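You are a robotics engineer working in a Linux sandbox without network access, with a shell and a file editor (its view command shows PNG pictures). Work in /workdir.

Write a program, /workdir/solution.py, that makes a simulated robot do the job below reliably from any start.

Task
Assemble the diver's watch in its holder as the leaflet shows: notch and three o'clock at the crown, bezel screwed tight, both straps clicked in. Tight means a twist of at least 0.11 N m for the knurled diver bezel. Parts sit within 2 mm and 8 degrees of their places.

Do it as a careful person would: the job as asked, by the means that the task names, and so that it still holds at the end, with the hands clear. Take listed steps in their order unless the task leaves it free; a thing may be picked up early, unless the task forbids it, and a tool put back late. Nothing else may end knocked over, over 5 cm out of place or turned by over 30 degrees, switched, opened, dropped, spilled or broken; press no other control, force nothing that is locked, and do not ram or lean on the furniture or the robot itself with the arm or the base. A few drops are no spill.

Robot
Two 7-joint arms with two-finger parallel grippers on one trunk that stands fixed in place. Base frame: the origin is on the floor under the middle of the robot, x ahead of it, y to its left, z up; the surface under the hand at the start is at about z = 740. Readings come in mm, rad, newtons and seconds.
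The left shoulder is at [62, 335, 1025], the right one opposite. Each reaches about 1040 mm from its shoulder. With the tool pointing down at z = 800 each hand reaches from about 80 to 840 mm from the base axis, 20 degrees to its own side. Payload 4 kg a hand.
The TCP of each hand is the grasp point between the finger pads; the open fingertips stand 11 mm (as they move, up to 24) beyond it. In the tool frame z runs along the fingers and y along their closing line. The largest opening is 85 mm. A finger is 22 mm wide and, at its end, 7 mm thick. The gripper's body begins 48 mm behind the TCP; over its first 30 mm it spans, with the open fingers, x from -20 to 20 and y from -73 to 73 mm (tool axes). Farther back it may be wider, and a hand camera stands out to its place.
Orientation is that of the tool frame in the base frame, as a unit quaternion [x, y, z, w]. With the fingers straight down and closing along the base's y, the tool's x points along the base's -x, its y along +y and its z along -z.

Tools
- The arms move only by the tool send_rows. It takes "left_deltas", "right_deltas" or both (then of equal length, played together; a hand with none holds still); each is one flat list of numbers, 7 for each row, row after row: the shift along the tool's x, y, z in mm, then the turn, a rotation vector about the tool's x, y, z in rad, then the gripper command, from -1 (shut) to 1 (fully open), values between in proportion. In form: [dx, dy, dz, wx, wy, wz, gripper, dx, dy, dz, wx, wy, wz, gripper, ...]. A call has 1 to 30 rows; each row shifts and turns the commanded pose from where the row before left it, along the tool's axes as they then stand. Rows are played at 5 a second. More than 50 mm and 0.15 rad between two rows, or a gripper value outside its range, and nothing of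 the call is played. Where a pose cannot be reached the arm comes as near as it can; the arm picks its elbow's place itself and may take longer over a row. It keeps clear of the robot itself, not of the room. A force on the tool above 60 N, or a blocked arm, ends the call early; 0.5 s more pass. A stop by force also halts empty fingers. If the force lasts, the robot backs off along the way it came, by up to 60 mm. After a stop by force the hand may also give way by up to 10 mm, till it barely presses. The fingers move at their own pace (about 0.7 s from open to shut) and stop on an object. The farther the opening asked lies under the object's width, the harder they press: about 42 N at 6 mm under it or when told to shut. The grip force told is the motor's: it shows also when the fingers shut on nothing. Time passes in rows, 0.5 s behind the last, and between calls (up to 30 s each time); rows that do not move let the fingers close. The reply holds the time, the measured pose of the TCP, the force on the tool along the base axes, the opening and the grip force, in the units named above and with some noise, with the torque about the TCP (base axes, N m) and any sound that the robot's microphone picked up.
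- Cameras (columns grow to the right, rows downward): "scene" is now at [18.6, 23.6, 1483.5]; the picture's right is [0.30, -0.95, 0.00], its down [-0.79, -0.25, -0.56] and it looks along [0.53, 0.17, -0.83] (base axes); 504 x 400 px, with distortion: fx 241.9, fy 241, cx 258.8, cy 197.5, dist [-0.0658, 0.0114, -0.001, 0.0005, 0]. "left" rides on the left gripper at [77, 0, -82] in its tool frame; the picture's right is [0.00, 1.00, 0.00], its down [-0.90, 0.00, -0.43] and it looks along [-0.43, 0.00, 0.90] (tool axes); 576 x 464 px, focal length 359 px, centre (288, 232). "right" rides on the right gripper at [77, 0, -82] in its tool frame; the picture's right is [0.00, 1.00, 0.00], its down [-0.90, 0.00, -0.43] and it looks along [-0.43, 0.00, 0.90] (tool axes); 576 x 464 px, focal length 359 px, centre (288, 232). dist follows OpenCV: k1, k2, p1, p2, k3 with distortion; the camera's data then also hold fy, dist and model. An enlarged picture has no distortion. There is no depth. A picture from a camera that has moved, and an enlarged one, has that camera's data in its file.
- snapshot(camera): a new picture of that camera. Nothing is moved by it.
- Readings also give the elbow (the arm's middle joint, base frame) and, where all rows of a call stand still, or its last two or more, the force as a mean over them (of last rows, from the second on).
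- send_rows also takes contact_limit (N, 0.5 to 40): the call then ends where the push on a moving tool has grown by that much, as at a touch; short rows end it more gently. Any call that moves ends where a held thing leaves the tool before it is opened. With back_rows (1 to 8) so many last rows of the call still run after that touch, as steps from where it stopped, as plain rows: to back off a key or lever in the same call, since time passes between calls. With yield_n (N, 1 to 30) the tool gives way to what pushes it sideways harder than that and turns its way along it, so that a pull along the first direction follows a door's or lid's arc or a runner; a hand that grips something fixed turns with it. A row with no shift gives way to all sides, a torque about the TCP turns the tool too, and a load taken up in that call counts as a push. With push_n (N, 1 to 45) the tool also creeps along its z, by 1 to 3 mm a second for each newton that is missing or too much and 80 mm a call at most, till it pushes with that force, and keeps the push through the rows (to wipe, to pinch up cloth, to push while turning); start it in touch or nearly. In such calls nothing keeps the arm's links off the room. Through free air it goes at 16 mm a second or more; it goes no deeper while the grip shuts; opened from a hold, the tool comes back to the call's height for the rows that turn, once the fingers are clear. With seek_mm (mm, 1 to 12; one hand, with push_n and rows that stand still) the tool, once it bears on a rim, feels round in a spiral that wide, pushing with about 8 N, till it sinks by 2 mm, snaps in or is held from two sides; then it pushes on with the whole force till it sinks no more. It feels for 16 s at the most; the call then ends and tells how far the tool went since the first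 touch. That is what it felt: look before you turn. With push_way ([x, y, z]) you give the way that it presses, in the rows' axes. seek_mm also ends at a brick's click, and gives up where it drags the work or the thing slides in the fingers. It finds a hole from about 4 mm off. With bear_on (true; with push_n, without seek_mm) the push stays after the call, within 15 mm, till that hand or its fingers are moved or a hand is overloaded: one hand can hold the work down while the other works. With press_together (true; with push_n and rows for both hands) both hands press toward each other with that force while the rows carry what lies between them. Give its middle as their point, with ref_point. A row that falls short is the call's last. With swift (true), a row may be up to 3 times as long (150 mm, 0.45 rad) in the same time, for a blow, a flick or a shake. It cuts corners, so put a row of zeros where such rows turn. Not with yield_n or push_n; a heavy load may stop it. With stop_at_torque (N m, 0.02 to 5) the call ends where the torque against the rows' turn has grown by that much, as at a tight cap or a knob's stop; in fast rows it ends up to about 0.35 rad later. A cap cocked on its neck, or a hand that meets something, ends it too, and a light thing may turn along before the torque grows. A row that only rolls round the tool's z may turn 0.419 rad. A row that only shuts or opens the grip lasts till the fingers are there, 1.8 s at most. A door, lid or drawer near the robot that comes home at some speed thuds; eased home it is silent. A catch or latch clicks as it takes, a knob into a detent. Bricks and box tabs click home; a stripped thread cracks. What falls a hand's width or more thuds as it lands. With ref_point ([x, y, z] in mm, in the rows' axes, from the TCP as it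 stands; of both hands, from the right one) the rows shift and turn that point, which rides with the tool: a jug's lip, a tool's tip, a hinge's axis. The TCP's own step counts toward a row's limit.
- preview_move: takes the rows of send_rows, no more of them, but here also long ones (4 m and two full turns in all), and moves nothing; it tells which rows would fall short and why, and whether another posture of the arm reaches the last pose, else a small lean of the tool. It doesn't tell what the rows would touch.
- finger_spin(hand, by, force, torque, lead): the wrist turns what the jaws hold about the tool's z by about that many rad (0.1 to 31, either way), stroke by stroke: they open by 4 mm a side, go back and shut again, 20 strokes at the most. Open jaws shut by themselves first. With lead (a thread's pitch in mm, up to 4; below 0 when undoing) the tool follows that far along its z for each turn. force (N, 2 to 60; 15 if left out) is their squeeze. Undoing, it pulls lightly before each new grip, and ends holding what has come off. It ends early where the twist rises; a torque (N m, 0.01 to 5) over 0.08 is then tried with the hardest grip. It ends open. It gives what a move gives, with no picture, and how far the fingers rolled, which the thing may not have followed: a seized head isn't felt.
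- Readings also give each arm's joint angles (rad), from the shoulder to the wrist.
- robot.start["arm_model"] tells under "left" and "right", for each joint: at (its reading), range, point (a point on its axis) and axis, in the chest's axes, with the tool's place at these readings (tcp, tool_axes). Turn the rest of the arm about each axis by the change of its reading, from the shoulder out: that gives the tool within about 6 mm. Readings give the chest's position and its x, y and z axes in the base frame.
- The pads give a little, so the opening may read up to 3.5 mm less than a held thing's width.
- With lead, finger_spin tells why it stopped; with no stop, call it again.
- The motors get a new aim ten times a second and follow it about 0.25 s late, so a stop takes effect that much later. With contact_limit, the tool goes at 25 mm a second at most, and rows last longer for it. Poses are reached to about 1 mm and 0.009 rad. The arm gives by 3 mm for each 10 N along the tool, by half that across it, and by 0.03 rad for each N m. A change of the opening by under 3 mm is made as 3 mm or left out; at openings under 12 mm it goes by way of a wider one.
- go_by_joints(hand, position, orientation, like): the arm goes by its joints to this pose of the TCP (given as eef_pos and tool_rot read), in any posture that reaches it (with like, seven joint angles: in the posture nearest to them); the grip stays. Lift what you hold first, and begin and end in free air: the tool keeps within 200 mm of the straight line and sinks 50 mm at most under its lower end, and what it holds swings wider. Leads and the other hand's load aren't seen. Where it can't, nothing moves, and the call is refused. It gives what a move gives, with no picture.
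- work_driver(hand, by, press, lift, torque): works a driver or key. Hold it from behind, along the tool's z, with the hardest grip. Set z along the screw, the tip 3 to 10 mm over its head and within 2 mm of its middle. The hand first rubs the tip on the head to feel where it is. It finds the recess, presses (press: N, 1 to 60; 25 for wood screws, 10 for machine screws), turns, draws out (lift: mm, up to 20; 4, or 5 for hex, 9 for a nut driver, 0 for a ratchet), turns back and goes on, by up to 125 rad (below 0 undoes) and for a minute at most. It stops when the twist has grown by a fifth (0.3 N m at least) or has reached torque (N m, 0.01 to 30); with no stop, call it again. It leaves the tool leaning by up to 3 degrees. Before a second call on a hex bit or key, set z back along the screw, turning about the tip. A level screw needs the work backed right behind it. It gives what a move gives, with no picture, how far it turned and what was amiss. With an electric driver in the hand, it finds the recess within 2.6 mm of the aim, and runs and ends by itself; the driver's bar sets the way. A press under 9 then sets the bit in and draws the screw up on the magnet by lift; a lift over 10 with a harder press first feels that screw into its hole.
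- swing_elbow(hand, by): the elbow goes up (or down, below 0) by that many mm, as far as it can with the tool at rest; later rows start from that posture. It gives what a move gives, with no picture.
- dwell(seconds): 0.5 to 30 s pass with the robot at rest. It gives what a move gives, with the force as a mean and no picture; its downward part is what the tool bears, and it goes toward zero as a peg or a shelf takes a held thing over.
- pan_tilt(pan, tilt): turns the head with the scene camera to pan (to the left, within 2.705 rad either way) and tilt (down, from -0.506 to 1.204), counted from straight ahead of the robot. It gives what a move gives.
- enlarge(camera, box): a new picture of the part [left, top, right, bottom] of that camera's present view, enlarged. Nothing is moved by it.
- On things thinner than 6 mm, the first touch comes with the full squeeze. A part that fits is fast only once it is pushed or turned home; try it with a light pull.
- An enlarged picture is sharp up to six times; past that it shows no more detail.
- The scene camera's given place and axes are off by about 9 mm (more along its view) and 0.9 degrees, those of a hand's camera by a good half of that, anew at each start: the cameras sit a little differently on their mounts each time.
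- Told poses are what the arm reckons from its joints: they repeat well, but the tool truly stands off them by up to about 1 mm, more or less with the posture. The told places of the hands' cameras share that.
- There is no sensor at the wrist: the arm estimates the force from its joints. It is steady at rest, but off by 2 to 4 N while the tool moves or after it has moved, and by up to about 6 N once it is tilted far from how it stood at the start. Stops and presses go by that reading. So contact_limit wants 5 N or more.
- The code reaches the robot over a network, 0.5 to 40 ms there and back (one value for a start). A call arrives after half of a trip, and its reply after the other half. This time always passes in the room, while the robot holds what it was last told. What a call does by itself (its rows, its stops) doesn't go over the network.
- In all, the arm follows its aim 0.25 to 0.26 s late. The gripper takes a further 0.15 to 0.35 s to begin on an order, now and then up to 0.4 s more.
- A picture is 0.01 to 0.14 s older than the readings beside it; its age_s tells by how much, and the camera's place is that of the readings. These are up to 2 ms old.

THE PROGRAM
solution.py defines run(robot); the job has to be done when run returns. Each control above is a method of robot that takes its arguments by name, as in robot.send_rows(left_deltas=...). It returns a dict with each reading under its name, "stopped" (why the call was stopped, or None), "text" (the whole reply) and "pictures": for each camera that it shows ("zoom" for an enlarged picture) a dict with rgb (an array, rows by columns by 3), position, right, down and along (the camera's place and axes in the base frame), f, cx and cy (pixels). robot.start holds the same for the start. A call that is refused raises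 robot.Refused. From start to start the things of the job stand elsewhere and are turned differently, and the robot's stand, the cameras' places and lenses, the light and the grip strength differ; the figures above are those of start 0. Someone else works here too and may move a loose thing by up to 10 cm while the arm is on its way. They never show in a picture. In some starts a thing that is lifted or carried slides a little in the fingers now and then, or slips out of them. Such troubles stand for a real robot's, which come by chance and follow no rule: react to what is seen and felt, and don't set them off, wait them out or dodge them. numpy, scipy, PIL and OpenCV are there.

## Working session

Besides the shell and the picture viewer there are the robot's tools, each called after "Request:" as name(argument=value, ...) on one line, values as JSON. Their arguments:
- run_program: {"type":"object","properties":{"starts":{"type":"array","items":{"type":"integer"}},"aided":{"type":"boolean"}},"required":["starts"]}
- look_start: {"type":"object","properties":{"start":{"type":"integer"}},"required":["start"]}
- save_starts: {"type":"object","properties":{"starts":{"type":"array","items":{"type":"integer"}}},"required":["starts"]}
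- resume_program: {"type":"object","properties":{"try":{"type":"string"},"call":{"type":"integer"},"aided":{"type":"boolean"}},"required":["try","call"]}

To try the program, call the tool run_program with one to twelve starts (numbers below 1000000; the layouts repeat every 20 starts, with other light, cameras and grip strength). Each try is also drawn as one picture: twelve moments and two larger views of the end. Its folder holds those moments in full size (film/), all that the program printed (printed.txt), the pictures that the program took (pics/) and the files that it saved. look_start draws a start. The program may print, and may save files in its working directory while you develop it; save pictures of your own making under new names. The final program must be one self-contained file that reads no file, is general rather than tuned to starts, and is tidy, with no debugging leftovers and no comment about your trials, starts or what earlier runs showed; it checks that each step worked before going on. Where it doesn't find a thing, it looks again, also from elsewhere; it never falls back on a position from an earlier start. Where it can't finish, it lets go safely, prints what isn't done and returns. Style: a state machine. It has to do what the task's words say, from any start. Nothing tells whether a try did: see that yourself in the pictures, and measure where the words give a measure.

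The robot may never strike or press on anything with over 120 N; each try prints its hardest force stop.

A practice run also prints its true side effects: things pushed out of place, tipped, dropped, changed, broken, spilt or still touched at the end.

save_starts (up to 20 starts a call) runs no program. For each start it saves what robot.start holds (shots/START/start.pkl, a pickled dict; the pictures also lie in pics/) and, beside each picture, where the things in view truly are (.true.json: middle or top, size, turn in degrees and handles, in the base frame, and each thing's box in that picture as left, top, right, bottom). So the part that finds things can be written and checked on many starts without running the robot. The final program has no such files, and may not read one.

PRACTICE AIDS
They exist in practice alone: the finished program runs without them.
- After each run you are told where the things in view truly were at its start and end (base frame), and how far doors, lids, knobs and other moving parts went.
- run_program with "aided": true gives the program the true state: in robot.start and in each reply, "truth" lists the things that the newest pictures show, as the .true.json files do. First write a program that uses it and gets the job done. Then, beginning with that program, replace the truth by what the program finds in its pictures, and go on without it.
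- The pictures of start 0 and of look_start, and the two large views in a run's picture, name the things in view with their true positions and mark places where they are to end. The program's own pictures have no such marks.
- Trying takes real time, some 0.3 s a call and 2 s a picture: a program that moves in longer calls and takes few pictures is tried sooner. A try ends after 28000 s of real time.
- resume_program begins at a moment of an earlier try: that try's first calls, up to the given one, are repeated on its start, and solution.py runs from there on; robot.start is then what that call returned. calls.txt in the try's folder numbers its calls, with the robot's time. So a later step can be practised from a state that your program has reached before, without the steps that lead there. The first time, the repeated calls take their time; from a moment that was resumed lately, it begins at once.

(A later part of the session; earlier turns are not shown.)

Request:
run_program(starts=[0], aided=true)

```text
start 0: the program ran to its end; ended at 569 s after 411 calls; force stops 0; side effects: none; picture: runs/031_start0/film.png
truly, at the start (base frame, mm): steel diver case middle [610.0, 238.0, 765.0], turned -101.0 degrees; notched casing ring middle [586.0, 318.0, 761.0], turned -101.0 degrees; blue dial movement middle [518.0, 255.0, 763.0], turned -101.0 degrees; stemmed diver crown middle [607.0, 64.0, 763.0], turned -99.0 degrees; orange dial ring middle [478.0, 338.0, 760.0], turned -101.0 degrees; knurled diver bezel middle [595.0, -12.0, 763.0], turned -99.0 degrees; short diver strap middle [470.0, 81.0, 762.0], turned -99.0 degrees; long diver strap middle [456.0, 10.0, 761.0], turned -99.0 degrees; case parts board middle [530.0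, 290.0, 750.0], turned -101.0 degrees; strap parts board middle [507.0, 38.0, 752.0], turned -99.0 degrees; clock battery middle [407.0, -227.0, 761.0], turned -90.0 degrees; blue dial pan middle [570.0, -330.0, 760.0], turned -90.0 degrees; rubber shaft washer middle [407.0, -305.0, 760.0], turned -90.0 degrees; dial rest middle [570.0, -330.0, 746.0], turned -90.0 degrees; leaflet middle [833.0, 199.0, 873.0], turned -95.0 degrees; washer board middle [407.0, -315.0, 750.0], turned -90.0 degrees
truly, at the end (base frame, mm): steel diver case middle [520.0, 156.0, 770.0], turned -90.0 degrees; notched casing ring middle [520.0, 156.0, 768.0], turned -91.0 degrees; blue dial movement middle [520.0, 156.0, 769.0], turned -91.0 degrees; stemmed diver crown middle [520.0, 136.0, 768.0], turned -93.0 degrees; orange dial ring middle [519.0, 156.0, 773.0], turned -102.0 degrees; knurled diver bezel middle [520.0, 156.0, 775.0], turned -128.0 degrees; short diver strap middle [471.0, 80.0, 762.0], turned -98.0 degrees; long diver strap middle [456.0, 10.0, 761.0], turned -99.0 degrees; strap parts board middle [506.0, 38.0, 752.0], turned -99.0 degrees; blue dial pan middle [570.0, -330.0, 760.0], turned -90.0 degrees; dial rest middle [570.0, -330.0, 746.0], turned -90.0 degrees; case parts board middle [530.0, 290.0, 750.0], turned -101.0 degrees; brass shaft washer middle [407.0, -360.0, 760.0], turned -90.0 degrees; rubber shaft washer middle [407.0, -305.0, 760.0], turned -90.0 degrees; knurled shaft nut middle [407.0, -415.0, 762.0], turned -90.0 degrees; washer board middle [407.0, -315.0, 750.0], turned -90.0 degrees
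PICK, casing ring: the fingers did not get hold of it
PICK, casing ring: the fingers did not get hold of it
PICK, casing ring: the fingers did not get hold of it
PICK, short strap: the fingers did not get hold of it
PICK, short strap: the fingers did not get hold of it
PICK, short strap: the fingers did not get hold of it
PICK, short strap: the fingers did not get hold of it
Not done: short strap, long strap
```

```bash
cd /workdir; cat > dev/lg.sh <<'E'
#!/bin/bash
# usage: lg.sh run from to
grep -v "search\|survey\| cal \|fit holder" /workdir/runs/$1*/log.txt | awk "/$2/{f=1} f&&/$3/{exit} f" | cut -c1-${4:-170} | sed 's/  */ /g'
E
chmod +x dev/lg.sh; dev/lg.sh 031 "^FIND case" "^FIND dial" | grep -v "^ T\|^ \."
```

```text
FIND case call 36 t 52 cpu 24 w 0.0/33.3 holder [520.07 155. 764.31] yaw -90.0 tilt 0.0
 fit case [14, 15] [-82.57 89.26 -4.88] yaw -10.5 tilt 0.4 met 0.57 moved [-0.04 0.17 0.12] [0.31 0.25 0.49]
 fit case [14, 15] [-82.57 89.22 -4.94] yaw -10.5 tilt 0.0 met 0.56 moved [ 0.01 -0.05 0. ] [0. 0. 0.06]
PICK case call 43 t 75 cpu 28 w 85.3/0.1 
 land 4 [ 0.33 -0.02 0.07] F [ 1.4 -0.1 0.9]
SET_DOWN case call 51 t 87 cpu 28 w 46.3/16.6 
 fit case [17] [-0.03 -0.15 20.16] yaw -0.7 tilt 0.2 met 0.54 moved [ 0.03 0.03 -0.01] [0.08 0.06 0.68]
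 fit case [17] [-0.03 -0.17 20.15] yaw -0.9 tilt 0.1 met 0.54 moved [0.02 0.04 0.01] [0.14 0.04 0.82]
 land 2 [ 0.1 -0.11 0.07] F [ 0.1 -0.4 -0.2]
CHECK case call 58 t 95 cpu 28 w 54.1/0.1 
 fit case [18, 19] [-0.12 0.27 0. ] yaw 0.8 tilt 0.0 met 0.58 moved [-0.12 0.27 0. ] [-0. -0. 0.76]
 fit case [18, 19] [0.03 0.34 0.3 ] yaw 0.9 tilt 0.4 met 0.62 moved [0.15 0.07 0.3 ] [-0.16 -0.4 0.1 ]
NEXT case call 63 t 101 cpu 30 w 85.3/0.0 
FIND casing ring call 63 t 101 cpu 30 w 85.3/0.0 
 elbow [327.0, 412.0, 1339.0] [546.9 363.8 810.3] [-0.278, 0.731, -0.326, 1.669, 0.305, 0.792, 1.384]
 fit casing ring [20, 21] [-162.74 66.02 -4.62] yaw 0.0 tilt 0.9 met 0.75 moved [0.05 0.11 0.38] [ 0.54 0.66 -0. ]
 fit casing ring [20, 21] [-162.74 66.02 -4.62] yaw -10.7 tilt 0.9 met 0.75 moved [-0. 0. -0.] [0.01 0.01 0.27]
 fit casing ring [20, 21] [-162.77 66.01 -4.81] yaw -10.8 tilt 0.0 met 0.68 moved [-0.03 -0.02 0. ] [ 0. 0. -0.07]
PICK casing ring call 67 t 105 cpu 30 w 84.8/0.0 
 land 2 [0.16 0.12 0.23] F [ 0.9 -0.2 0.8]
RECOVER casing ring call 73 t 114 cpu 30 w 35.1/0.6 
FIND casing ring call 75 t 116 cpu 30 w 46.0/0.1 
 fit casing ring [22, 23] [-162.57 65.77 -4.63] yaw 0.0 tilt 0.5 met 0.51 moved [0.49 0.01 0.34] [ 0.14 0.48 -0. ]
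 fit casing ring [22, 23] [-162.47 65.76 -4.48] yaw -10.6 tilt 0.2 met 0.53 moved [0.09 0.01 0.15] [-0.04 -0.29 -0.57]
 fit casing ring [22, 23] [-162.59 65.78 -4.74] yaw -10.5 tilt 0.0 met 0.50 moved [-0.12 -0.01 0. ] [-0. 0. 0.03]
PICK casing ring call 80 t 120 cpu 31 w 85.3/0.1 
 land 4 [-0.18 0.09 0.36] F [ 1.1 -0.1 1.3]
RECOVER casing ring call 88 t 132 cpu 31 w 35.6/0.8 
FIND casing ring call 90 t 135 cpu 31 w 45.5/0.0 
 fit casing ring [24, 25] [-160.55 63.17 -3.58] yaw 0.2 tilt 7.5 met 0.80 moved [-0.4 0.44 0.13] [ 6.2 4.19 -0. ]
 fit casing ring [24, 25] [-160.56 63.18 -3.61] yaw -10.3 tilt 7.7 met 0.80 moved [-0.01 0. -0.03] [0.14 0.17 0.44]
PICK casing ring call 95 t 139 cpu 32 w 85.3/0.0 
 land 1 [0.18 0.18 0.36] F [1. 0.5 0.6]
RECOVER casing ring call 100 t 148 cpu 32 w 35.1/0.0 
FIND casing ring call 102 t 151 cpu 32 w 46.3/0.2 
 fit casing ring [26, 27] [-160.23 61.98 -3.94] yaw 0.5 tilt 11.0 met 0.74 moved [-0.33 0.61 1.11] [ 8.91 6.38 -0. ]
 fit casing ring [26, 27] [-160.24 62. -3.94] yaw -12.5 tilt 11.2 met 0.75 moved [-0. 0.01 -0. ] [0.21 0.16 0.02]
PICK casing ring call 107 t 156 cpu 32 w 85.3/0.1 
 land 4 [-0.01 -0.03 0.01] F [ 1. -0.1 0.7]
SET_DOWN casing ring call 115 t 170 cpu 33 w 37.7/20.1 
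 fit casing ring [28] [-0.33 0.5 20.33] yaw 1.1 tilt 11.6 met 0.65 moved [0.04 0.11 0.03] [-0.05 0.21 0.1 ]
 fit casing ring [28] [-0.09 0.32 19.94] yaw 1.1 tilt 11.3 met 0.66 moved [-0.24 0.14 0.43] [-0.08 -0.13 -0. ]
 land 2 [-0.05 -0.24 0.35] F [-0.3 0.5 1.1]
CHECK casing ring call 122 t 177 cpu 33 w 46.3/0.1 
 fit case [29, 30] [-0.74 0.03 0. ] yaw 0.4 tilt 0.0 met 0.47 moved [-0.63 -0.23 0. ] [ 0. 0. -0.31]
 fit case [29, 30] [-0.51 -0.02 0.54] yaw 0.2 tilt 0.3 met 0.55 moved [ 0.23 -0.05 0.54] [-0.01 -0.26 -0.25]
 fit casing ring [29, 30] [-0.23 0.07 2.3 ] yaw 0.6 tilt 1.3 met 0.66 moved [0.51 0.04 0.3 ] [0.66 1.08 0.14]
 fit casing ring [29, 30] [-0.23 0.07 2.32] yaw 0.7 tilt 1.4 met 0.66 moved [ 0.52 0.03 -0.68] [0.77 1.2 0.2 ]
 fit casing ring [29, 30] [-0.22 0.07 2.33] yaw 0.6 tilt 1.4 met 0.66 moved [ 0.52 0.03 -4.67] [0.76 1.18 0.19]
 fit casing ring [29, 30] [-0.04 -0.44 7.42] yaw -1.8 tilt 5.0 met 0.39 moved [ 0.69 -0.48 -3.58] [ 4.48 2.3 -2.29]
NEXT casing ring call 127 t 184 cpu 35 w 85.3/0.1 
FIND movement call 127 t 184 cpu 35 w 85.3/0.1 
 fit movement [31, 32] [-100.22 -1.8 -4.61] yaw 0.0 tilt 0.2 met 0.62 moved [-0.08 -0.07 -0.25] [-0.16 -0.12 -0. ]
 fit movement [31, 32] [-100.22 -1.81 -4.62] yaw -10.8 tilt 0.1 met 0.64 moved [-0.01 -0.01 -0.01] [0.06 0.05 0.19]
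 fit movement [31, 32] [-100.28 -1.84 -4.81] yaw -10.8 tilt 0.0 met 0.63 moved [-0.05 -0.04 0. ] [-0. 0. -0.01]
PICK movement call 131 t 189 cpu 36 w 85.3/0.2 
 land 6 [ 0.33 -0.18 -0.23] F [-0.3 0.5 -0.4]
SET_DOWN movement call 141 t 202 cpu 36 w 38.0/19.8 
 fit movement [33] [-0.65 -0.79 20.42] yaw 0.6 tilt 0.3 met 0.57 moved [-0.15 0.26 -0.03] [ 0.24 0.01 -0.17]
 fit movement [33] [-0.47 -0.78 20.68] yaw 0.5 tilt 0.6 met 0.59 moved [ 0.02 0.27 -0.29] [ 0.45 0.28 -0.11]
 land 1 [-0.04 0.22 0.18] F [-0.6 -0.5 1.2]
CHECK movement call 147 t 208 cpu 36 w 46.8/0.0 
 fit case [34, 35] [-0.35 -0.17 0. ] yaw 0.3 tilt 0.0 met 0.46 moved [ 0.39 -0.21 0. ] [-0. -0. -0.16]
 fit case [34, 35] [-0.13 -0.43 0.34] yaw 1.1 tilt 1.7 met 0.51 moved [ 0.22 -0.26 0.34] [-1.4 -0.92 0.85]
 fit movement [34, 35] [-0.1 -0.59 2.4 ] yaw 0.3 tilt 0.8 met 0.53 moved [ 0.25 -0.42 0.2 ] [ 0.48 -0.67 0.02]
 fit movement [34, 35] [-0.04 -0.53 2.64] yaw 0.8 tilt 1.8 met 0.53 moved [ 0.31 -0.36 -0.56] [ 0.27 -1.76 0.48]
 fit movement [34, 35] [ 0.14 -0.59 6.81] yaw -1.1 tilt 4.6 met 0.44 moved [ 0.49 -0.43 -0.39] [ 0.8 4.57 -1.45]
 fit movement [34, 35] [ 0.94 -1.21 8.34] yaw -1.1 tilt 8.4 met 0.41 moved [ 1.28 -1.05 -2.86] [-1.35 8.3 -1.32]
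NEXT movement call 152 t 211 cpu 38 w 85.3/0.0 
FIND crown call 152 t 211 cpu 38 w 85.3/0.0 
 fit crown [36, 37] [90.2 86.48 -6.57] yaw -8.0 tilt 0.3 met 0.48 moved [ 0.02 -0.4 -0.71] [ 0.28 -0.1 -0.47]
 fit crown [36, 37] [90.56 86.34 -5.79] yaw -8.4 tilt 0.0 met 0.40 moved [ 0.38 -0.09 -0. ] [ 0. -0. -0.38]
PICK crown call 156 t 216 cpu 38 w 85.3/0.1 
 land 7 [ 0.24 -0.05 -0.16] F [0.9 0. 0.5]
SLIDE_IN crown call 167 t 230 cpu 38 w 8.3/29.0 
 fit crown [38] [35.72 -0.52 21.99] yaw 1.7 tilt 0.1 met 0.57 moved [-0.55 0.09 -0.05] [ 0.02 -0.09 -1.53]
 fit crown [38] [36.11 -0.52 22.41] yaw 1.9 tilt 0.8 met 0.65 moved [-0.19 0.01 -0.72] [ 0. 0.78 -1.81]
 land 1 [ 0.02 -0.1 -0.14] F [ 0.1 -2. 0.4]
CHECK crown call 185 t 250 cpu 38 w 16.4/0.2 
 fit case [39, 40] [-0.45 -0.8 0. ] yaw -1.0 tilt 0.0 met 0.50 moved [-0.1 -0.63 0. ] [-0. 0. -1.24]
 fit case [39, 40] [-0.44 -0.82 0.03] yaw -0.8 tilt 0.3 met 0.51 moved [ 0.01 -0.01 0.03] [-0.31 -0. 0.15]
 fit crown [39, 40] [19.01 -1.52 0.08] yaw -1.6 tilt 0.4 met 0.35 moved [ 0.07 -0.39 -0.12] [ 0.08 0.35 -0.7 ]
 fit crown [39, 40] [18.72 -1.57 -0.04] yaw -2.1 tilt 2.9 met 0.39 moved [-0.22 -0.44 -1.24] [ 0.54 2.88 -1.16]
 fit crown [39, 40] [18.77 -1.58 0.29] yaw -1.6 tilt 3.5 met 0.37 moved [-0.17 -0.46 -4.91] [ 0.56 3.44 -0.69]
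 fit crown [39, 40] [19.34 -0.8 9.57] yaw -2.4 tilt 1.1 met 0.17 moved [0.39 0.33 0.37] [-0.41 -0.97 -1.42]
NEXT crown call 190 t 254 cpu 40 w 85.3/0.1 
```

```bash
cd /workdir; dev/lg.sh 031 "^SLIDE_IN crown" "^CHECK crown"; dev/lg.sh 031 "^FIND dial" "^TIGHTEN" | grep -v "^ T"
```

```text
SLIDE_IN crown call 167 t 230 cpu 38 w 8.3/29.0 
 . 168 tips [106.58 84.03 20.75] b -8.2 F [-0.8 0.5 -1.5] Mz -0.08 w 8.3 29.5
 T stemmed diver crown [606.0, 65.0, 788.0] -97.0 0 [784.0, 793.0]
 T strap parts board [506.0, 38.0, 752.0] -99.0 0 [740.0, 765.0]
 . 169 tips [52.43 0.03 23.35] b 0.3 F [ 1.5 1.6 -0.5] Mz -0.05 w 8.3 29.6
 T stemmed diver crown [520.0, 119.0, 791.0] -88.0 0 [787.0, 795.0]
 fit crown [38] [35.72 -0.52 21.99] yaw 1.7 tilt 0.1 met 0.57 moved [-0.55 0.09 -0.05] [ 0.02 -0.09 -1.53]
 fit crown [38] [36.11 -0.52 22.41] yaw 1.9 tilt 0.8 met 0.65 moved [-0.19 0.01 -0.72] [ 0. 0.78 -1.81]
 . 171 tips [56.67 -0.51 1.25] b -0.9 F [0. 0.5 1. ] Mz -0.05 w 8.3 29.1
 T stemmed diver crown [520.0, 115.0, 769.0] -89.0 0 [765.0, 773.0]
 . 172 tips [53.37 0.2 1.45] b -0.9 F [2. 0.1 0.4] Mz -0.05 w 8.3 29.5
 T stemmed diver crown [520.0, 118.0, 769.0] -89.0 0 [765.0, 773.0]
 land 1 [ 0.02 -0.1 -0.14] F [ 0.1 -2. 0.4]
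 . 173 tips [53.47 0.2 1.35] b -0.9 F [2.06 0.08 0.33] Mz -0.05 w 8.3 29.0
 . 174 tips [50.97 0.1 1.35] b -0.9 F [ 1.78 -0.2 0.07] Mz -0.08 w 8.3 29.5
 T stemmed diver crown [520.0, 120.0, 769.0] -89.0 0 [765.0, 773.0]
 . 175 tips [48.87 -0.5 1.25] b -0.9 F [ 2.43 -0.39 0.37] Mz -0.08 w 8.3 29.3
 T notched casing ring [520.0, 156.0, 768.0] -90.0 0 [766.0, 771.0]
 T stemmed diver crown [520.0, 122.0, 769.0] -89.0 0 [765.0, 773.0]
 . 176 tips [46.67 0. 1.25] b -0.9 F [1.51 0.31 0.33] Mz -0.08 w 8.3 29.3
 T steel diver case [520.0, 156.0, 770.0] -90.0 0 [764.0, 775.0]
 T blue dial movement [520.0, 156.0, 770.0] -90.0 0 [766.0, 773.0]
 T stemmed diver crown [520.0, 124.0, 769.0] -89.0 0 [765.0, 773.0]
 . 177 tips [44.27 -0.1 1.45] b -0.9 F [1.05 0.06 0.43] Mz -0.11 w 8.3 29.1
 T stemmed diver crown [520.0, 127.0, 769.0] -89.0 0 [765.0, 773.0]
 . 178 tips [42.47 -0.4 1.25] b -0.9 F [ 1.12 -0.29 0.37] Mz -0.12 w 8.3 29.4
 T notched casing ring [520.0, 156.0, 768.0] -91.0 0 [766.0, 771.0]
 T stemmed diver crown [520.0, 129.0, 769.0] -89.0 0 [765.0, 773.0]
 . 179 tips [39.47 -0.1 1.05] b -0.9 F [ 1.03 -0.15 0.67] Mz -0.14 w 8.3 29.2
 T stemmed diver crown [520.0, 132.0, 769.0] -89.0 0 [765.0, 773.0]
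 . 180 tips [37.77 -0.49 1.35] b -0.9 F [0.81 0.67 0.62] Mz -0.14 w 8.3 29.0
 T steel diver case [520.0, 156.0, 770.0] -91.0 0 [764.0, 775.0]
 T blue dial movement [520.0, 156.0, 770.0] -91.0 0 [766.0, 773.0]
 T stemmed diver crown [519.0, 133.0, 769.0] -89.0 0 [765.0, 773.0]
 . 181 tips [34.87 -0.49 1.25] b -0.9 F [0.51 0.43 0.44] Mz -0.12 w 8.3 29.3
 T steel diver case [520.0, 156.0, 770.0] -90.0 0 [764.0, 775.0]
 T blue dial movement [520.0, 156.0, 770.0] -90.0 0 [766.0, 773.0]
 T stemmed diver crown [520.0, 136.0, 769.0] -89.0 0 [765.0, 773.0]
 . 182 tips [34.4 -0.86 1.35] b -1.0 F [ 2.51 1.03 -0.06] Mz -0.13 w 8.3 28.7
 T steel diver case [520.0, 156.0, 770.0] -90.0 0 [764.0, 776.0]
 T notched casing ring [520.0, 156.0, 769.0] -90.0 0 [766.0, 771.0]
 T stemmed diver crown [519.0, 137.0, 769.0] -90.0 0 [765.0, 773.0]
 . 183 tips [34.47 -0.83 1.65] b -1.2 F [ 5.74 1.35 -0.26] Mz -0.14 w 8.3 28.8
 T steel diver case [520.0, 156.0, 770.0] -90.0 1 [764.0, 776.0]
 T notched casing ring [520.0, 156.0, 769.0] -90.0 1 [766.0, 771.0]
 T blue dial movement [520.0, 156.0, 770.0] -90.0 1 [766.0, 774.0]
 T stemmed diver crown [519.0, 137.0, 769.0] -90.0 1 [765.0, 774.0]
 . 184 tips [34.87 -1.69 1.35] b -1.0 F [1.5 0.5 0.3] Mz -0.12 w 8.3 29.4
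 T steel diver case [519.0, 156.0, 770.0] -91.0 0 [764.0, 776.0]
 T notched casing ring [519.0, 156.0, 769.0] -92.0 0 [766.0, 771.0]
 T blue dial movement [519.0, 156.0, 770.0] -91.0 0 [766.0, 773.0]
 T stemmed diver crown [518.0, 136.0, 769.0] -90.0 0 [764.0, 773.0]
 . 185 tips [34.87 -1.69 1.4 ] b -1.0 F [0.78 0.19 0.73] Mz -0.11 w 16.4 0.2
 T steel diver case [519.0, 156.0, 770.0] -91.0 0 [764.0, 775.0]
 T notched casing ring [519.0, 156.0, 768.0] -92.0 0 [766.0, 771.0]
 T stemmed diver crown [519.0, 136.0, 768.0] -93.0 9 [763.0, 774.0]
FIND dial ring call 190 t 254 cpu 40 w 85.3/0.1 
 elbow [308.0, 427.9, 1350.9] [516.7 382.4 810.2] [-0.353, 0.689, -0.358, 1.773, 0.337, 0.737, 1.389]
 fit dial ring [41, 42] [-183.27 -42.3 -5.4 ] yaw -0.0 tilt 0.9 met 0.62 moved [0.45 0.21 0.94] [-0.84 0.17 -0. ]
 fit dial ring [41, 42] [-183.19 -42.3 -5.2 ] yaw -0.0 tilt 0.0 met 0.59 moved [ 0.07 -0. -0. ] [-0. 0. -0.]
PICK dial ring call 194 t 258 cpu 40 w 85.3/0.1 
 land 4 [0.17 0.01 0.22] F [-0.6 0.3 0.5]
SET_DOWN dial ring call 202 t 269 cpu 40 w 38.5/19.8 
 fit dial ring [43] [ 0.35 -0.84 23.76] yaw -0.9 tilt 0.3 met 0.63 moved [-0.25 0.2 -0.06] [-0. -0.48 0. ]
 fit dial ring [43] [ 0.7 -0.82 24.29] yaw -0.9 tilt 0.3 met 0.65 moved [ 0.11 0.18 -0.59] [0.03 0.1 0.01]
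 land 5 [ 0.13 -0.12 0.14] F [ 0.6 -0.2 0.5]
CHECK dial ring call 212 t 281 cpu 40 w 46.3/0.1 
 fit case [44, 45] [-0.29 -1.15 0. ] yaw -1.2 tilt 0.0 met 0.47 moved [ 0.17 -0.34 0. ] [-0. -0. -0.29]
 fit case [44, 45] [-0.07 -0.74 1.02] yaw -1.3 tilt 1.1 met 0.57 moved [0.22 0.41 1.02] [ 0.41 -1.05 -0.01]
 fit dial ring [44, 45] [-0.47 -1.07 8.28] yaw -1.2 tilt 0.9 met 0.50 moved [-0.18 0.07 0.48] [ 0.82 -0.45 0. ]
 fit dial ring [44, 45] [-0.37 -1.04 8.5 ] yaw -1.2 tilt 1.5 met 0.50 moved [-0.08 0.1 -0.3 ] [ 1.33 -0.76 0. ]
 fit dial ring [44, 45] [-0.44 -1.21 11.03] yaw -1.4 tilt 5.9 met 0.42 moved [-0.15 -0.06 -1.77] [-3.64 4.59 0. ]
 fit dial ring [44, 45] [ 1.84 0.18 14.12] yaw -1.4 tilt 6.8 met 0.48 moved [ 2.11 1.38 -2.68] [-3.86 5.58 -0. ]
NEXT dial ring call 217 t 284 cpu 42 w 85.3/0.1 
FIND crystal call 217 t 284 cpu 42 w 85.3/0.1 
 fit crystal [46, 47] [-117.23 -90.45 -4.58] yaw 0.0 tilt 0.5 met 0.51 moved [0.26 0.12 0.42] [-0.42 -0.24 -0. ]
 fit crystal [46, 47] [-117.34 -90.51 -4.79] yaw 0.0 tilt 0.0 met 0.50 moved [-0.11 -0.06 0. ] [-0. -0. -0.]
PICK crystal call 221 t 289 cpu 43 w 85.3/0.0 
 land 4 [-0.16 -0.11 -0.32] F [-0.2 -0.6 0.8]
SET_DOWN crystal call 229 t 300 cpu 43 w 38.0/20.3 
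 fit crystal [48] [-0.15 -0.54 23.13] yaw -1.0 tilt 0.6 met 0.52 moved [ 0.07 0.2 -0.02] [-0.09 -0.78 -0.02]
 fit crystal [48] [ 0.22 -0.53 23.69] yaw -0.8 tilt 0.2 met 0.55 moved [ 0.45 0.18 -0.58] [-0.23 -0.23 -0.26]
 land 7 [ 0.14 -0.4 -0.09] F [0.6 0. 0.8]
CHECK crystal call 241 t 313 cpu 43 w 46.8/0.0 
 fit case [49, 50] [-0.68 -0.93 0. ] yaw -1.1 tilt 0.0 met 0.54 moved [-0.39 0.21 0. ] [-0. -0. 0.14]
 fit case [49, 50] [-0.5 -0.9 0.27] yaw -1.1 tilt 0.7 met 0.57 moved [0.17 0.03 0.27] [-0.2 -0.66 0.04]
 fit crystal [49, 50] [-1.19 -1.18 10.13] yaw -1.1 tilt 1.1 met 0.52 moved [-0.51 -0.26 0.23] [-0.47 1. -0. ]
 fit crystal [49, 50] [-0.56 -0.63 9.26] yaw -1.1 tilt 3.1 met 0.54 moved [ 0.11 0.3 -1.64] [-1.28 -2.83 -0. ]
 fit crystal [49, 50] [-1.17 -1.15 10.2 ] yaw -1.1 tilt 1.2 met 0.52 moved [-0.49 -0.23 -4.7 ] [-0.4 1.14 -0. ]
 fit crystal [49, 50] [-0.6 -0.17 16.34] yaw -1.2 tilt 13.4 met 0.33 moved [ 0.06 0.76 -2.56] [-1.02 13.39 0. ]
NEXT crystal call 246 t 316 cpu 45 w 84.8/0.0 
FIND bezel call 246 t 316 cpu 45 w 84.8/0.0 
 fit bezel [51, 52] [166.81 74.56 -5.15] yaw 0.0 tilt 0.4 met 0.51 moved [-0.04 -0.06 -0.13] [ 0.05 0.38 -0. ]
 fit bezel [51, 52] [166.86 74.56 -5.07] yaw 0.0 tilt 0.0 met 0.51 moved [ 0.05 -0. 0. ] [-0. 0. -0.]
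PICK bezel call 250 t 321 cpu 46 w 84.8/0.2 
 land 7 [ 0.05 -0.21 -0.06] F [ 0.3 -0.3 0.4]
LAY_ON bezel call 261 t 336 cpu 46 w 46.8/19.9 
 . 262 tips [167.11 74.39 20.82] b 0.1 F [-0.3 -0.5 -2.1] Mz -0.03 w 46.8 19.8
 . 263 tips [-1.1 -1.23 22.82] b -0.7 F [0.5 0.8 0.2] Mz -0.01 w 46.8 19.4
 fit bezel [53] [-1.23 -1.43 21.3 ] yaw -0.8 tilt 0.4 met 0.54 moved [0.09 0.2 0.03] [-0.09 -0.17 -0.03]
 fit bezel [53] [-1.34 -1.45 21.15] yaw -0.3 tilt 0.6 met 0.55 moved [-0.01 0.21 0.18] [-0.2 -0.38 -0.53]
 . 265 tips [-0.22 -0.77 18.92] b -1.2 F [0. 0.5 0.9] Mz -0.05 w 46.8 19.9
 . 266 tips [-0.42 -1.17 14.12] b -1.2 F [0.8 0.1 1.2] Mz -0.09 w 46.8 20.7
 . 267 tips [-0.42 -0.37 14.72] b -1.2 F [-0.2 0.2 0. ] Mz -0.06 w 46.8 19.9
 . 268 tips [-0.32 -0.27 14.82] b -1.2 F [-0.8 0.4 0.2] Mz -0.05 w 46.8 19.8
 . 269 tips [-0.72 -1.47 14.82] b -1.2 F [0.8 0.3 0.3] Mz -0.04 w 46.8 19.7
 . 270 tips [-0.62 -1.37 15.02] b -1.2 F [-0.2 0.7 -0.5] Mz -0.12 w 46.8 20.2
 . 271 tips [-1.02 -0.07 14.52] b -1.2 F [-0. -0.4 0.5] Mz -0.09 w 46.8 19.4
 . 272 tips [ 0.08 -0.47 14.72] b -1.2 F [-1.1 0.5 -0.5] Mz -0.13 w 46.8 19.7
 . 273 tips [-0.62 -0.67 14.62] b -1.2 F [-0.1 1.3 -0.8] Mz -0.13 w 46.8 20.4
 land 8 [ 0.06 0.07 -0.1 ] F [ 1.3 0.1 -0.8]
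 . 274 tips [-0.62 -0.57 14.82] b -1.2 F [-0.13 1.26 -0.84] Mz -0.13 w 46.8 20.5
 . 275 tips [-0.52 -0.57 12.42] b -1.2 F [ 0.29 0.53 -0.78] Mz -0.07 w 46.8 20.5
 . 276 tips [-0.42 -0.67 9.62] b -1.2 F [ 0.44 -0.16 -1.05] Mz -0.09 w 46.8 19.4
 . 277 tips [-0.32 -0.31 9.52] b -1.2 F [-0.12 -1.45 3.22] Mz -0.09 w 46.8 20.2
 . 278 tips [-0.32 -0.21 9.52] b -1.2 F [ 0.4 -0.4 0.2] Mz -0.09 w 46.8 20.0
 . 279 tips [-0.23 -0.22 10.9 ] b -1.2 F [ 0.41 -0.33 0.04] Mz -0.09 w 54.3 0.1
CHECK bezel call 279 t 355 cpu 46 w 54.3/0.1 
 fit case [54, 55] [-0.45 -0.29 0. ] yaw -1.0 tilt 0.0 met 0.26 moved [0.21 0.64 0. ] [-0. 0. 0.11]
 fit case [54, 55] [-0.04 -0.16 0.72] yaw -1.3 tilt 0.4 met 0.28 moved [0.4 0.14 0.72] [ 0.31 -0.24 -0.32]
 fit bezel [54, 55] [-0.36 -0.23 8.41] yaw -1.0 tilt 0.6 met 0.57 moved [0.09 0.06 0.21] [ 0.18 -0.53 0. ]
 fit bezel [54, 55] [-0.34 -0.22 8.46] yaw -1.0 tilt 0.8 met 0.57 moved [ 0.11 0.07 -0.74] [ 0.22 -0.72 0. ]
 fit bezel [54, 55] [-0.33 -0.22 8.47] yaw -1.0 tilt 0.8 met 0.57 moved [ 0.12 0.08 -4.73] [ 0.23 -0.77 0. ]
 fit bezel [54, 55] [-1.74 -0.85 12.93] yaw -1.9 tilt 15.1 met 0.30 moved [-1.28 -0.58 -4.27] [-7.78 12.96 -0. ]
```

```bash
cd /workdir; dev/lg.sh 031 "^TIGHTEN" "^FIND short" | grep -v "^ T\|land" | awk 'NR<12 || NR>48'; dev/lg.sh 031 "^FIND short" "^GIVE" | head -24; grep "T stemmed" runs/031*/log.txt | tail -12
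```

```text
TIGHTEN bezel call 284 t 358 cpu 50 w 85.3/0.1 
 . 285 tips [-0.14 -0.19 36.67] b 48.0 F [ 0.2 -0.1 -0.3] Mz -0.02 w 85.3 0.1
 . 286 tips [-0.09 -0.21 27.2 ] b 48.0 F [ 0.19 -0.2 -0.3 ] Mz -0.02 w 54.3 0.0
 . 287 tips [-1.09 0.09 10. ] b 48.0 F [-0.3 -0.4 1.9] Mz 0.01 w 54.3 0.1
 . 288 tips [ 0.41 -0.61 9.9 ] b 48.0 F [-1.2 -0.7 0.8] Mz -0.03 w 54.3 0.2
 . 289 tips [-0.59 -1.21 10. ] b 48.0 F [-0.1 1.1 0.6] Mz -0.01 w 54.3 0.0
 . 290 tips [-0.19 -0.71 9.9 ] b 48.0 F [-0.8 1.5 0.3] Mz -0.08 w 54.3 0.0
 . 291 tips [-0.08 -0.82 8.52] b 48.0 F [-0.71 1.44 0.45] Mz -0.07 w 46.8 20.3
 . 292 tips [0.07 0.31 8.62] b -47.8 F [0.4 0.8 1.1] Mz -0.08 w 46.8 19.8
 . 293 tips [ 0.07 0.3 10. ] b -47.8 F [0.41 0.82 0.98] Mz -0.08 w 54.3 0.0
 . 294 tips [-0.36 -0.08 9.3 ] b 47.9 F [0. 0.1 1. ] Mz 0.0 w 54.3 0.0
 ! 332 send_rows ['stopped in row 16 (left hand): the torque grew by the amount asked; the commanded pose is now the measured one']
 . 332 tips [-0.88 -0.51 8.53] b -36.8 F [-0.7 0.2 0.4] Mz -0.08 w 46.3 19.1
 . 333 tips [-0.84 -0.4 10.23] b -36.8 F [-0.43 0.31 0.15] Mz -0.07 w 54.9 0.0
 . 334 tips [-0.93 0.39 10.33] b 48.1 F [-0.6 -0.1 1.5] Mz -0.1 w 54.9 0.0
 . 335 tips [-0.14 -0.61 10.73] b 48.1 F [-0.1 0.3 1.1] Mz -0.12 w 54.9 0.0
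 . 336 tips [-0.04 -0.31 9.93] b 48.1 F [0.7 0.5 0.7] Mz -0.11 w 54.9 0.2
 . 337 tips [-0.03 -0.31 8.52] b 48.1 F [0.73 0.4 1.03] Mz -0.12 w 46.8 37.5
 . 338 tips [ 0.47 -0.51 8.52] b 45.8 F [ 1.94 -0.36 0.65] Mz 0.16 w 46.8 38.0
 . 339 tips [ 0.37 -0.51 8.52] b 42.7 F [2.44 0.92 0.62] Mz 0.21 w 46.8 37.5
 . 340 tips [-0.31 -0.17 8.52] b 46.5 F [0.8 0.9 0. ] Mz -0.13 w 46.8 37.6
 . 341 tips [-0.32 -0.08 10.13] b 46.5 F [0.62 0.56 0.07] Mz -0.12 w 54.9 0.0
SQUARE bezel call 341 t 479 cpu 50 w 54.9/0.0 
 . 342 tips [-0.42 -0.28 21.43] b 46.5 F [ 0.3 -0.2 -0.5] Mz -0.12 w 54.9 0.1
 . 343 tips [-45.35 39.52 35.96] b 0.1 F [1.1 0.5 0.6] Mz -0.17 w 84.8 0.2
 . 345 tips [-0.39 -0.33 36.86] b 0.1 F [-0.2 0.7 -0.3] Mz 0.0 w 84.8 0.0
 fit case [56, 57] [-0.78 -0.58 0. ] yaw 1.0 tilt 0.0 met 0.48 moved [-0.32 -0.3 -0. ] [ 0. -0. 2.]
 fit case [56, 57] [-0.79 -0.63 -0.34] yaw 0.4 tilt 0.3 met 0.52 moved [-0.01 -0.05 -0.34] [ 0.15 -0.27 -0.66]
 . 347 tips [-0.27 -0.09 26.83] b 0.1 F [-0.43 0.7 -0.3 ] Mz -0.01 w 54.9 0.1
 . 348 tips [-0.75 -0.56 9.63] b 1.3 F [-0.4 0.9 0.6] Mz -0.08 w 54.9 0.0
 . 349 tips [-0.75 -0.66 9.93] b 1.3 F [0.2 0.9 0.3] Mz -0.06 w 54.9 0.0
 . 350 tips [-0.74 -0.65 8.52] b 1.3 F [0.41 0.94 0.21] Mz -0.06 w 46.8 20.4
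 . 351 tips [-0.71 -0.52 8.52] b 0.1 F [0.1 1. 0.7] Mz -0.06 w 46.8 20.3
 . 352 tips [-0.72 -0.53 9.86] b 0.3 F [-0.06 0.91 0.63] Mz -0.05 w 54.1 0.1
SQUARE bezel call 352 t 493 cpu 52 w 54.1/0.1 
 . 353 tips [-0.82 -0.73 21.36] b 0.1 F [ 0.5 -0.4 -1.2] Mz -0.04 w 54.1 0.0
 . 354 tips [-45.19 39.27 36.27] b 0.1 F [ 0.3 0.9 -0.5] Mz -0.13 w 85.3 0.0
 . 356 tips [-0.34 0.24 36.97] b 0.1 F [-0.6 0.9 -0.6] Mz -0.15 w 85.3 0.1
 fit case [58, 59] [-0.57 -0.62 0. ] yaw -0.0 tilt 0.0 met 0.49 moved [ 0.21 -0.05 -0. ] [ 0. 0. -1.04]
 fit case [58, 59] [-0.5 -0.65 -0.23] yaw 0.2 tilt 0.4 met 0.49 moved [ 0.07 -0.02 -0.23] [ 0.05 -0.39 0.18]
NEXT bezel call 357 t 497 cpu 54 w 85.3/0.1 
FIND short strap call 357 t 497 cpu 54 w 85.3/0.1 
 fit short strap [60, 61] [ 74.6 -49.99 -4.62] yaw -9.1 tilt 0.2 met 0.62 moved [-0.01 0.28 0.38] [ 0.23 -0.07 0.92]
 fit short strap [60, 61] [ 74.63 -50.06 -4.81] yaw -9.2 tilt 0.0 met 0.60 moved [ 0.04 -0.07 0. ] [ 0. -0. -0.05]
PICK short strap call 361 t 502 cpu 55 w 85.3/0.0 
 land 4 [-0.09 -0.04 -0.12] F [ 0.1 -0.1 0.1]
 TROUBLE Trouble('the fingers did not get hold of it')
RECOVER short strap call 369 t 514 cpu 55 w 19.5/4.3 
FIND short strap call 371 t 517 cpu 55 w 31.2/0.0 
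 fit short strap [62, 63] [ 74.54 -50.15 -4.84] yaw -8.8 tilt 0.7 met 0.65 moved [-0.08 -0.05 0.16] [ 0.56 -0.45 0.36]
 fit short strap [62, 63] [ 74.52 -50.19 -4.92] yaw -8.9 tilt 0.0 met 0.59 moved [-0.01 -0.04 0. ] [ 0. -0. -0.12]
PICK short strap call 376 t 521 cpu 56 w 85.3/0.0 
 land 1 [-0.25 -0.15 -0.2 ] F [-0.2 -0.1 0.3]
 T short diver strap [470.0, 80.0, 762.0] -99.0 0 [759.0, 764.0]
 TROUBLE Trouble('the fingers did not get hold of it')
RECOVER short strap call 381 t 529 cpu 56 w 20.8/1.9 
FIND short strap call 383 t 532 cpu 56 w 31.7/0.0 
 fit short strap [64, 65] [ 74.71 -49.97 -5.1 ] yaw -8.7 tilt 0.8 met 0.62 moved [ 0.14 0.27 -0.1 ] [ 0.18 -0.78 0.23]
 fit short strap [64, 65] [ 74.68 -49.93 -5.05] yaw -8.8 tilt 0.0 met 0.60 moved [-0.03 0.03 -0. ] [ 0. -0. -0.05]
PICK short strap call 388 t 536 cpu 58 w 85.3/0.1 
 land 3 [-0.13 -0.06 -0.07] F [ 0.4 -0.5 -0.2]
 T short diver strap [471.0, 80.0, 762.0] -98.0 0 [759.0, 764.0]
 TROUBLE Trouble('the fingers did not get hold of it')
RECOVER short strap call 395 t 547 cpu 58 w 20.8/1.9 
FIND short strap call 397 t 549 cpu 58 w 31.7/0.1 
      T stemmed diver crown [520.0, 136.0, 768.0] -91.0 9 [763.0, 774.0]
      T stemmed diver crown [518.0, 135.0, 769.0] -93.0 9 [763.0, 774.0]
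      T stemmed diver crown [518.0, 135.0, 768.0] -93.0 9 [763.0, 774.0]
      T stemmed diver crown [519.0, 136.0, 768.0] -92.0 9 [763.0, 774.0]
      T stemmed diver crown [518.0, 135.0, 768.0] -93.0 9 [763.0, 774.0]
      T stemmed diver crown [518.0, 135.0, 768.0] -93.0 8 [763.0, 774.0]
      T stemmed diver crown [519.0, 135.0, 768.0] -94.0 9 [763.0, 774.0]
      T stemmed diver crown [518.0, 135.0, 768.0] -95.0 9 [763.0, 774.0]
      T stemmed diver crown [518.0, 135.0, 768.0] -96.0 9 [763.0, 774.0]
      T stemmed diver crown [520.0, 136.0, 768.0] -92.0 9 [763.0, 774.0]
      T stemmed diver crown [520.0, 136.0, 768.0] -92.0 8 [763.0, 774.0]
      T stemmed diver crown [520.0, 136.0, 768.0] -93.0 8 [763.0, 774.0]
```

```bash
cd /workdir; for d in runs/01[0-9]_start0 runs/02[0-4]_start0; do n=$(grep -c "stemmed diver crown" $d/printed.txt); [ $n -gt 0 ] && { echo "== $d"; grep "stemmed diver crown" $d/printed.txt | uniq | tail -7| cut -c1-100; }; done; ls runs/031_start0/film; cat shots/0/pics/000_left.true.json | head -c 1500
```

```text
== runs/011_start0
       stemmed diver crown [607.0, 64.0, 763.0] -99.0 0 [759.0, 767.0]
       stemmed diver crown [607.0, 64.0, 763.0] -99.0 0 [759.0, 768.0]
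       stemmed diver crown [607.0, 63.0, 794.0] -99.0 0 [789.0, 798.0]
       stemmed diver crown [520.0, 118.0, 769.0] -90.0 0 [764.0, 773.0]
       stemmed diver crown [520.0, 125.0, 768.0] -90.0 0 [764.0, 773.0]
       stemmed diver crown [520.0, 133.0, 768.0] -90.0 0 [764.0, 773.0]
       stemmed diver crown [520.0, 137.0, 768.0] -90.0 0 [764.0, 773.0]
== runs/012_start0
       stemmed diver crown [520.0, 137.0, 769.0] -90.0 3 [764.0, 774.0]
       stemmed diver crown [520.0, 136.0, 768.0] -89.0 9 [763.0, 774.0]
       stemmed diver crown [520.0, 134.0, 768.0] -90.0 9 [763.0, 774.0]
== runs/013_start0
       stemmed diver crown [520.0, 137.0, 772.0] -91.0 6 [766.0, 777.0]
       stemmed diver crown [520.0, 134.0, 768.0] -91.0 9 [763.0, 774.0]
== runs/014_start0
       stemmed diver crown [520.0, 136.0, 768.0] -90.0 5 [763.0, 774.0]
== runs/015_start0
       stemmed diver crown [520.0, 136.0, 768.0] -90.0 5 [763.0, 774.0]
       stemmed diver crown [520.0, 136.0, 768.0] -90.0 6 [763.0, 774.0]
       stemmed diver crown [520.0, 136.0, 768.0] -90.0 7 [763.0, 774.0]
       stemmed diver crown [520.0, 136.0, 768.0] -90.0 9 [763.0, 774.0]
       stemmed diver crown [519.0, 133.0, 768.0] -89.0 9 [762.0, 774.0]
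== runs/016_start0
       stemmed diver crown [520.0, 134.0, 768.0] -89.0 10 [762.0, 774.0]
       stemmed diver crown [520.0, 134.0, 768.0] -89.0 9 [762.0, 774.0]
       stemmed diver crown [519.0, 134.0, 768.0] -90.0 9 [762.0, 774.0]
       stemmed diver crown [521.0, 133.0, 768.0] -87.0 10 [762.0, 774.0]
== runs/017_start0
       stemmed diver crown [518.0, 133.0, 768.0] -92.0 10 [762.0, 774.0]
       stemmed diver crown [519.0, 133.0, 768.0] -92.0 10 [762.0, 774.0]
       stemmed diver crown [518.0, 133.0, 768.0] -93.0 9 [762.0, 774.0]
       stemmed diver crown [520.0, 133.0, 768.0] -93.0 9 [763.0, 774.0]
       stemmed diver crown [519.0, 133.0, 768.0] -92.0 9 [763.0, 774.0]
       stemmed diver crown [519.0, 133.0, 768.0] -94.0 9 [763.0, 774.0]
       stemmed diver crown [519.0, 133.0, 768.0] -93.0 9 [763.0, 774.0]
== runs/018_start0
       stemmed diver crown [521.0, 133.0, 768.0] -89.0 9 [763.0, 774.0]
       stemmed diver crown [519.0, 133.0, 768.0] -94.0 9 [763.0, 774.0]
== runs/019_start0
       stemmed diver crown [520.0, 133.0, 768.0] -94.0 9 [763.0, 774.0]
       stemmed diver crown [520.0, 133.0, 771.0] -95.0 5 [766.0, 777.0]
       stemmed diver crown [520.0, 133.0, 768.0] -94.0 9 [763.0, 774.0]
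       stemmed diver crown [520.0, 133.0, 768.0] -93.0 10 [763.0, 774.0]
       stemmed diver crown [520.0, 133.0, 768.0] -93.0 9 [763.0, 774.0]
       stemmed diver crown [521.0, 133.0, 768.0] -92.0 9 [762.0, 774.0]
       stemmed diver crown [521.0, 133.0, 768.0] -92.0 9 [763.0, 774.0]
== runs/020_start0
       stemmed diver crown [520.0, 133.0, 768.0] -93.0 9 [763.0, 774.0]
       stemmed diver crown [520.0, 133.0, 768.0] -93.0 9 [762.0, 774.0]
       stemmed diver crown [520.0, 133.0, 768.0] -93.0 9 [763.0, 774.0]
       stemmed diver crown [520.0, 133.0, 768.0] -93.0 9 [762.0, 774.0]
       stemmed diver crown [520.0, 133.0, 768.0] -93.0 9 [763.0, 774.0]
       stemmed diver crown [520.0, 136.0, 768.0] -92.0 9 [763.0, 774.0]
== runs/021_start0
       stemmed diver crown [520.0, 133.0, 768.0] -93.0 9 [763.0, 774.0]
       stemmed diver crown [520.0, 133.0, 769.0] -94.0 8 [763.0, 774.0]
       stemmed diver crown [519.0, 133.0, 768.0] -94.0 9 [763.0, 774.0]
       stemmed diver crown [520.0, 133.0, 768.0] -94.0 9 [762.0, 774.0]
       stemmed diver crown [520.0, 133.0, 768.0] -94.0 9 [763.0, 774.0]
       stemmed diver crown [520.0, 133.0, 768.0] -93.0 9 [762.0, 774.0]
       stemmed diver crown [520.0, 133.0, 768.0] -93.0 9 [763.0, 774.0]
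== runs/022_start0
       stemmed diver crown [517.0, 133.0, 768.0] -94.0 9 [762.0, 774.0]
       stemmed diver crown [518.0, 133.0, 768.0] -94.0 9 [763.0, 774.0]
       stemmed diver crown [522.0, 132.0, 768.0] -79.0 10 [762.0, 774.0]
       stemmed diver crown [521.0, 132.0, 768.0] -79.0 10 [762.0, 774.0]
== runs/023_start0
       stemmed diver crown [518.0, 133.0, 771.0] -94.0 5 [766.0, 776.0]
       stemmed diver crown [518.0, 133.0, 768.0] -93.0 9 [763.0, 774.0]
       stemmed diver crown [521.0, 133.0, 768.0] -94.0 9 [762.0, 774.0]
       stemmed diver crown [520.0, 133.0, 768.0] -94.0 9 [763.0, 774.0]
00_0s.png
01_35s.png
02_64s.png
03_93s.png
04_118s.png
05_151s.png
06_204s.png
07_251s.png
08_311s.png
09_385s.png
10_482s.png
11_569s.png
{"time_s": 0.0, "things": [{"name": "steel diver case", "centre": [610.0, 238.0, 765.0], "size": [47.0, 60.0, 12.0], "yaw": -101.0, "tilt": 0, "foot_top_z": [759.0, 770.0], "box": [111, 172, 163, 237]}, {"name": "notched casing ring", "centre": [586.0, 318.0, 761.0], "size": [38.0, 38.0, 5.0], "yaw": -101.0, "tilt": 0, "foot_top_z": [759.0, 764.0], "box": [198, 161, 241, 202]}, {"name": "blue dial movement", "centre": [518.0, 255.0, 763.0], "size": [38.0, 38.0, 7.0], "yaw": -101.0, "tilt": 0, "foot_top_z": [759.0, 766.0], "box": [115, 80, 161, 128]}, {"name": "stemmed diver crown", "centre": [607.0, 64.0, 763.0], "size": [22.0, 9.0, 9.0], "yaw": -99.0, "tilt": 0, "foot_top_z": [759.0, 767.0]}, {"name": "orange dial ring", "centre": [478.0, 338.0, 760.0], "size": [38.0, 38.0, 2.0], "yaw": -101.0, "tilt": 0, "foot_top_z": [759.0, 761.0], "box": [211, 23, 259, 77]}, {"name": "knurled diver bezel", "centre": [595.0, -12.0, 763.0], "size": [46.0, 46.0, 7.0], "yaw": -99.0, "tilt": 0, "foot_top_z": [759.0, 766.0]}, {"name": "short diver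 strap", "centre": [470.0, 81.0, 762.0], "size": [24.0, 89.0, 5.0], "yaw": -99.0, "tilt": 0, "foot_top_z": [759.0, 764.0]}, {"name": "long diver strap", "centre": [456.0, 10.0, 761.0], "size": [24.0, 114.0, 4.0], "yaw": -99.0, "tilt": 0, "foot_top_z": [759.0, 763.0]}, {"name": "case parts board", "centre": [530.0, 290.0, 750.0], "size": [150.0, 270.0, 21.0], "yaw": -101.0, "tilt": 0, "foot_top_z": [740.0, 761.0], "box": [97, 0, 291, 260]}, {"name": "s
```

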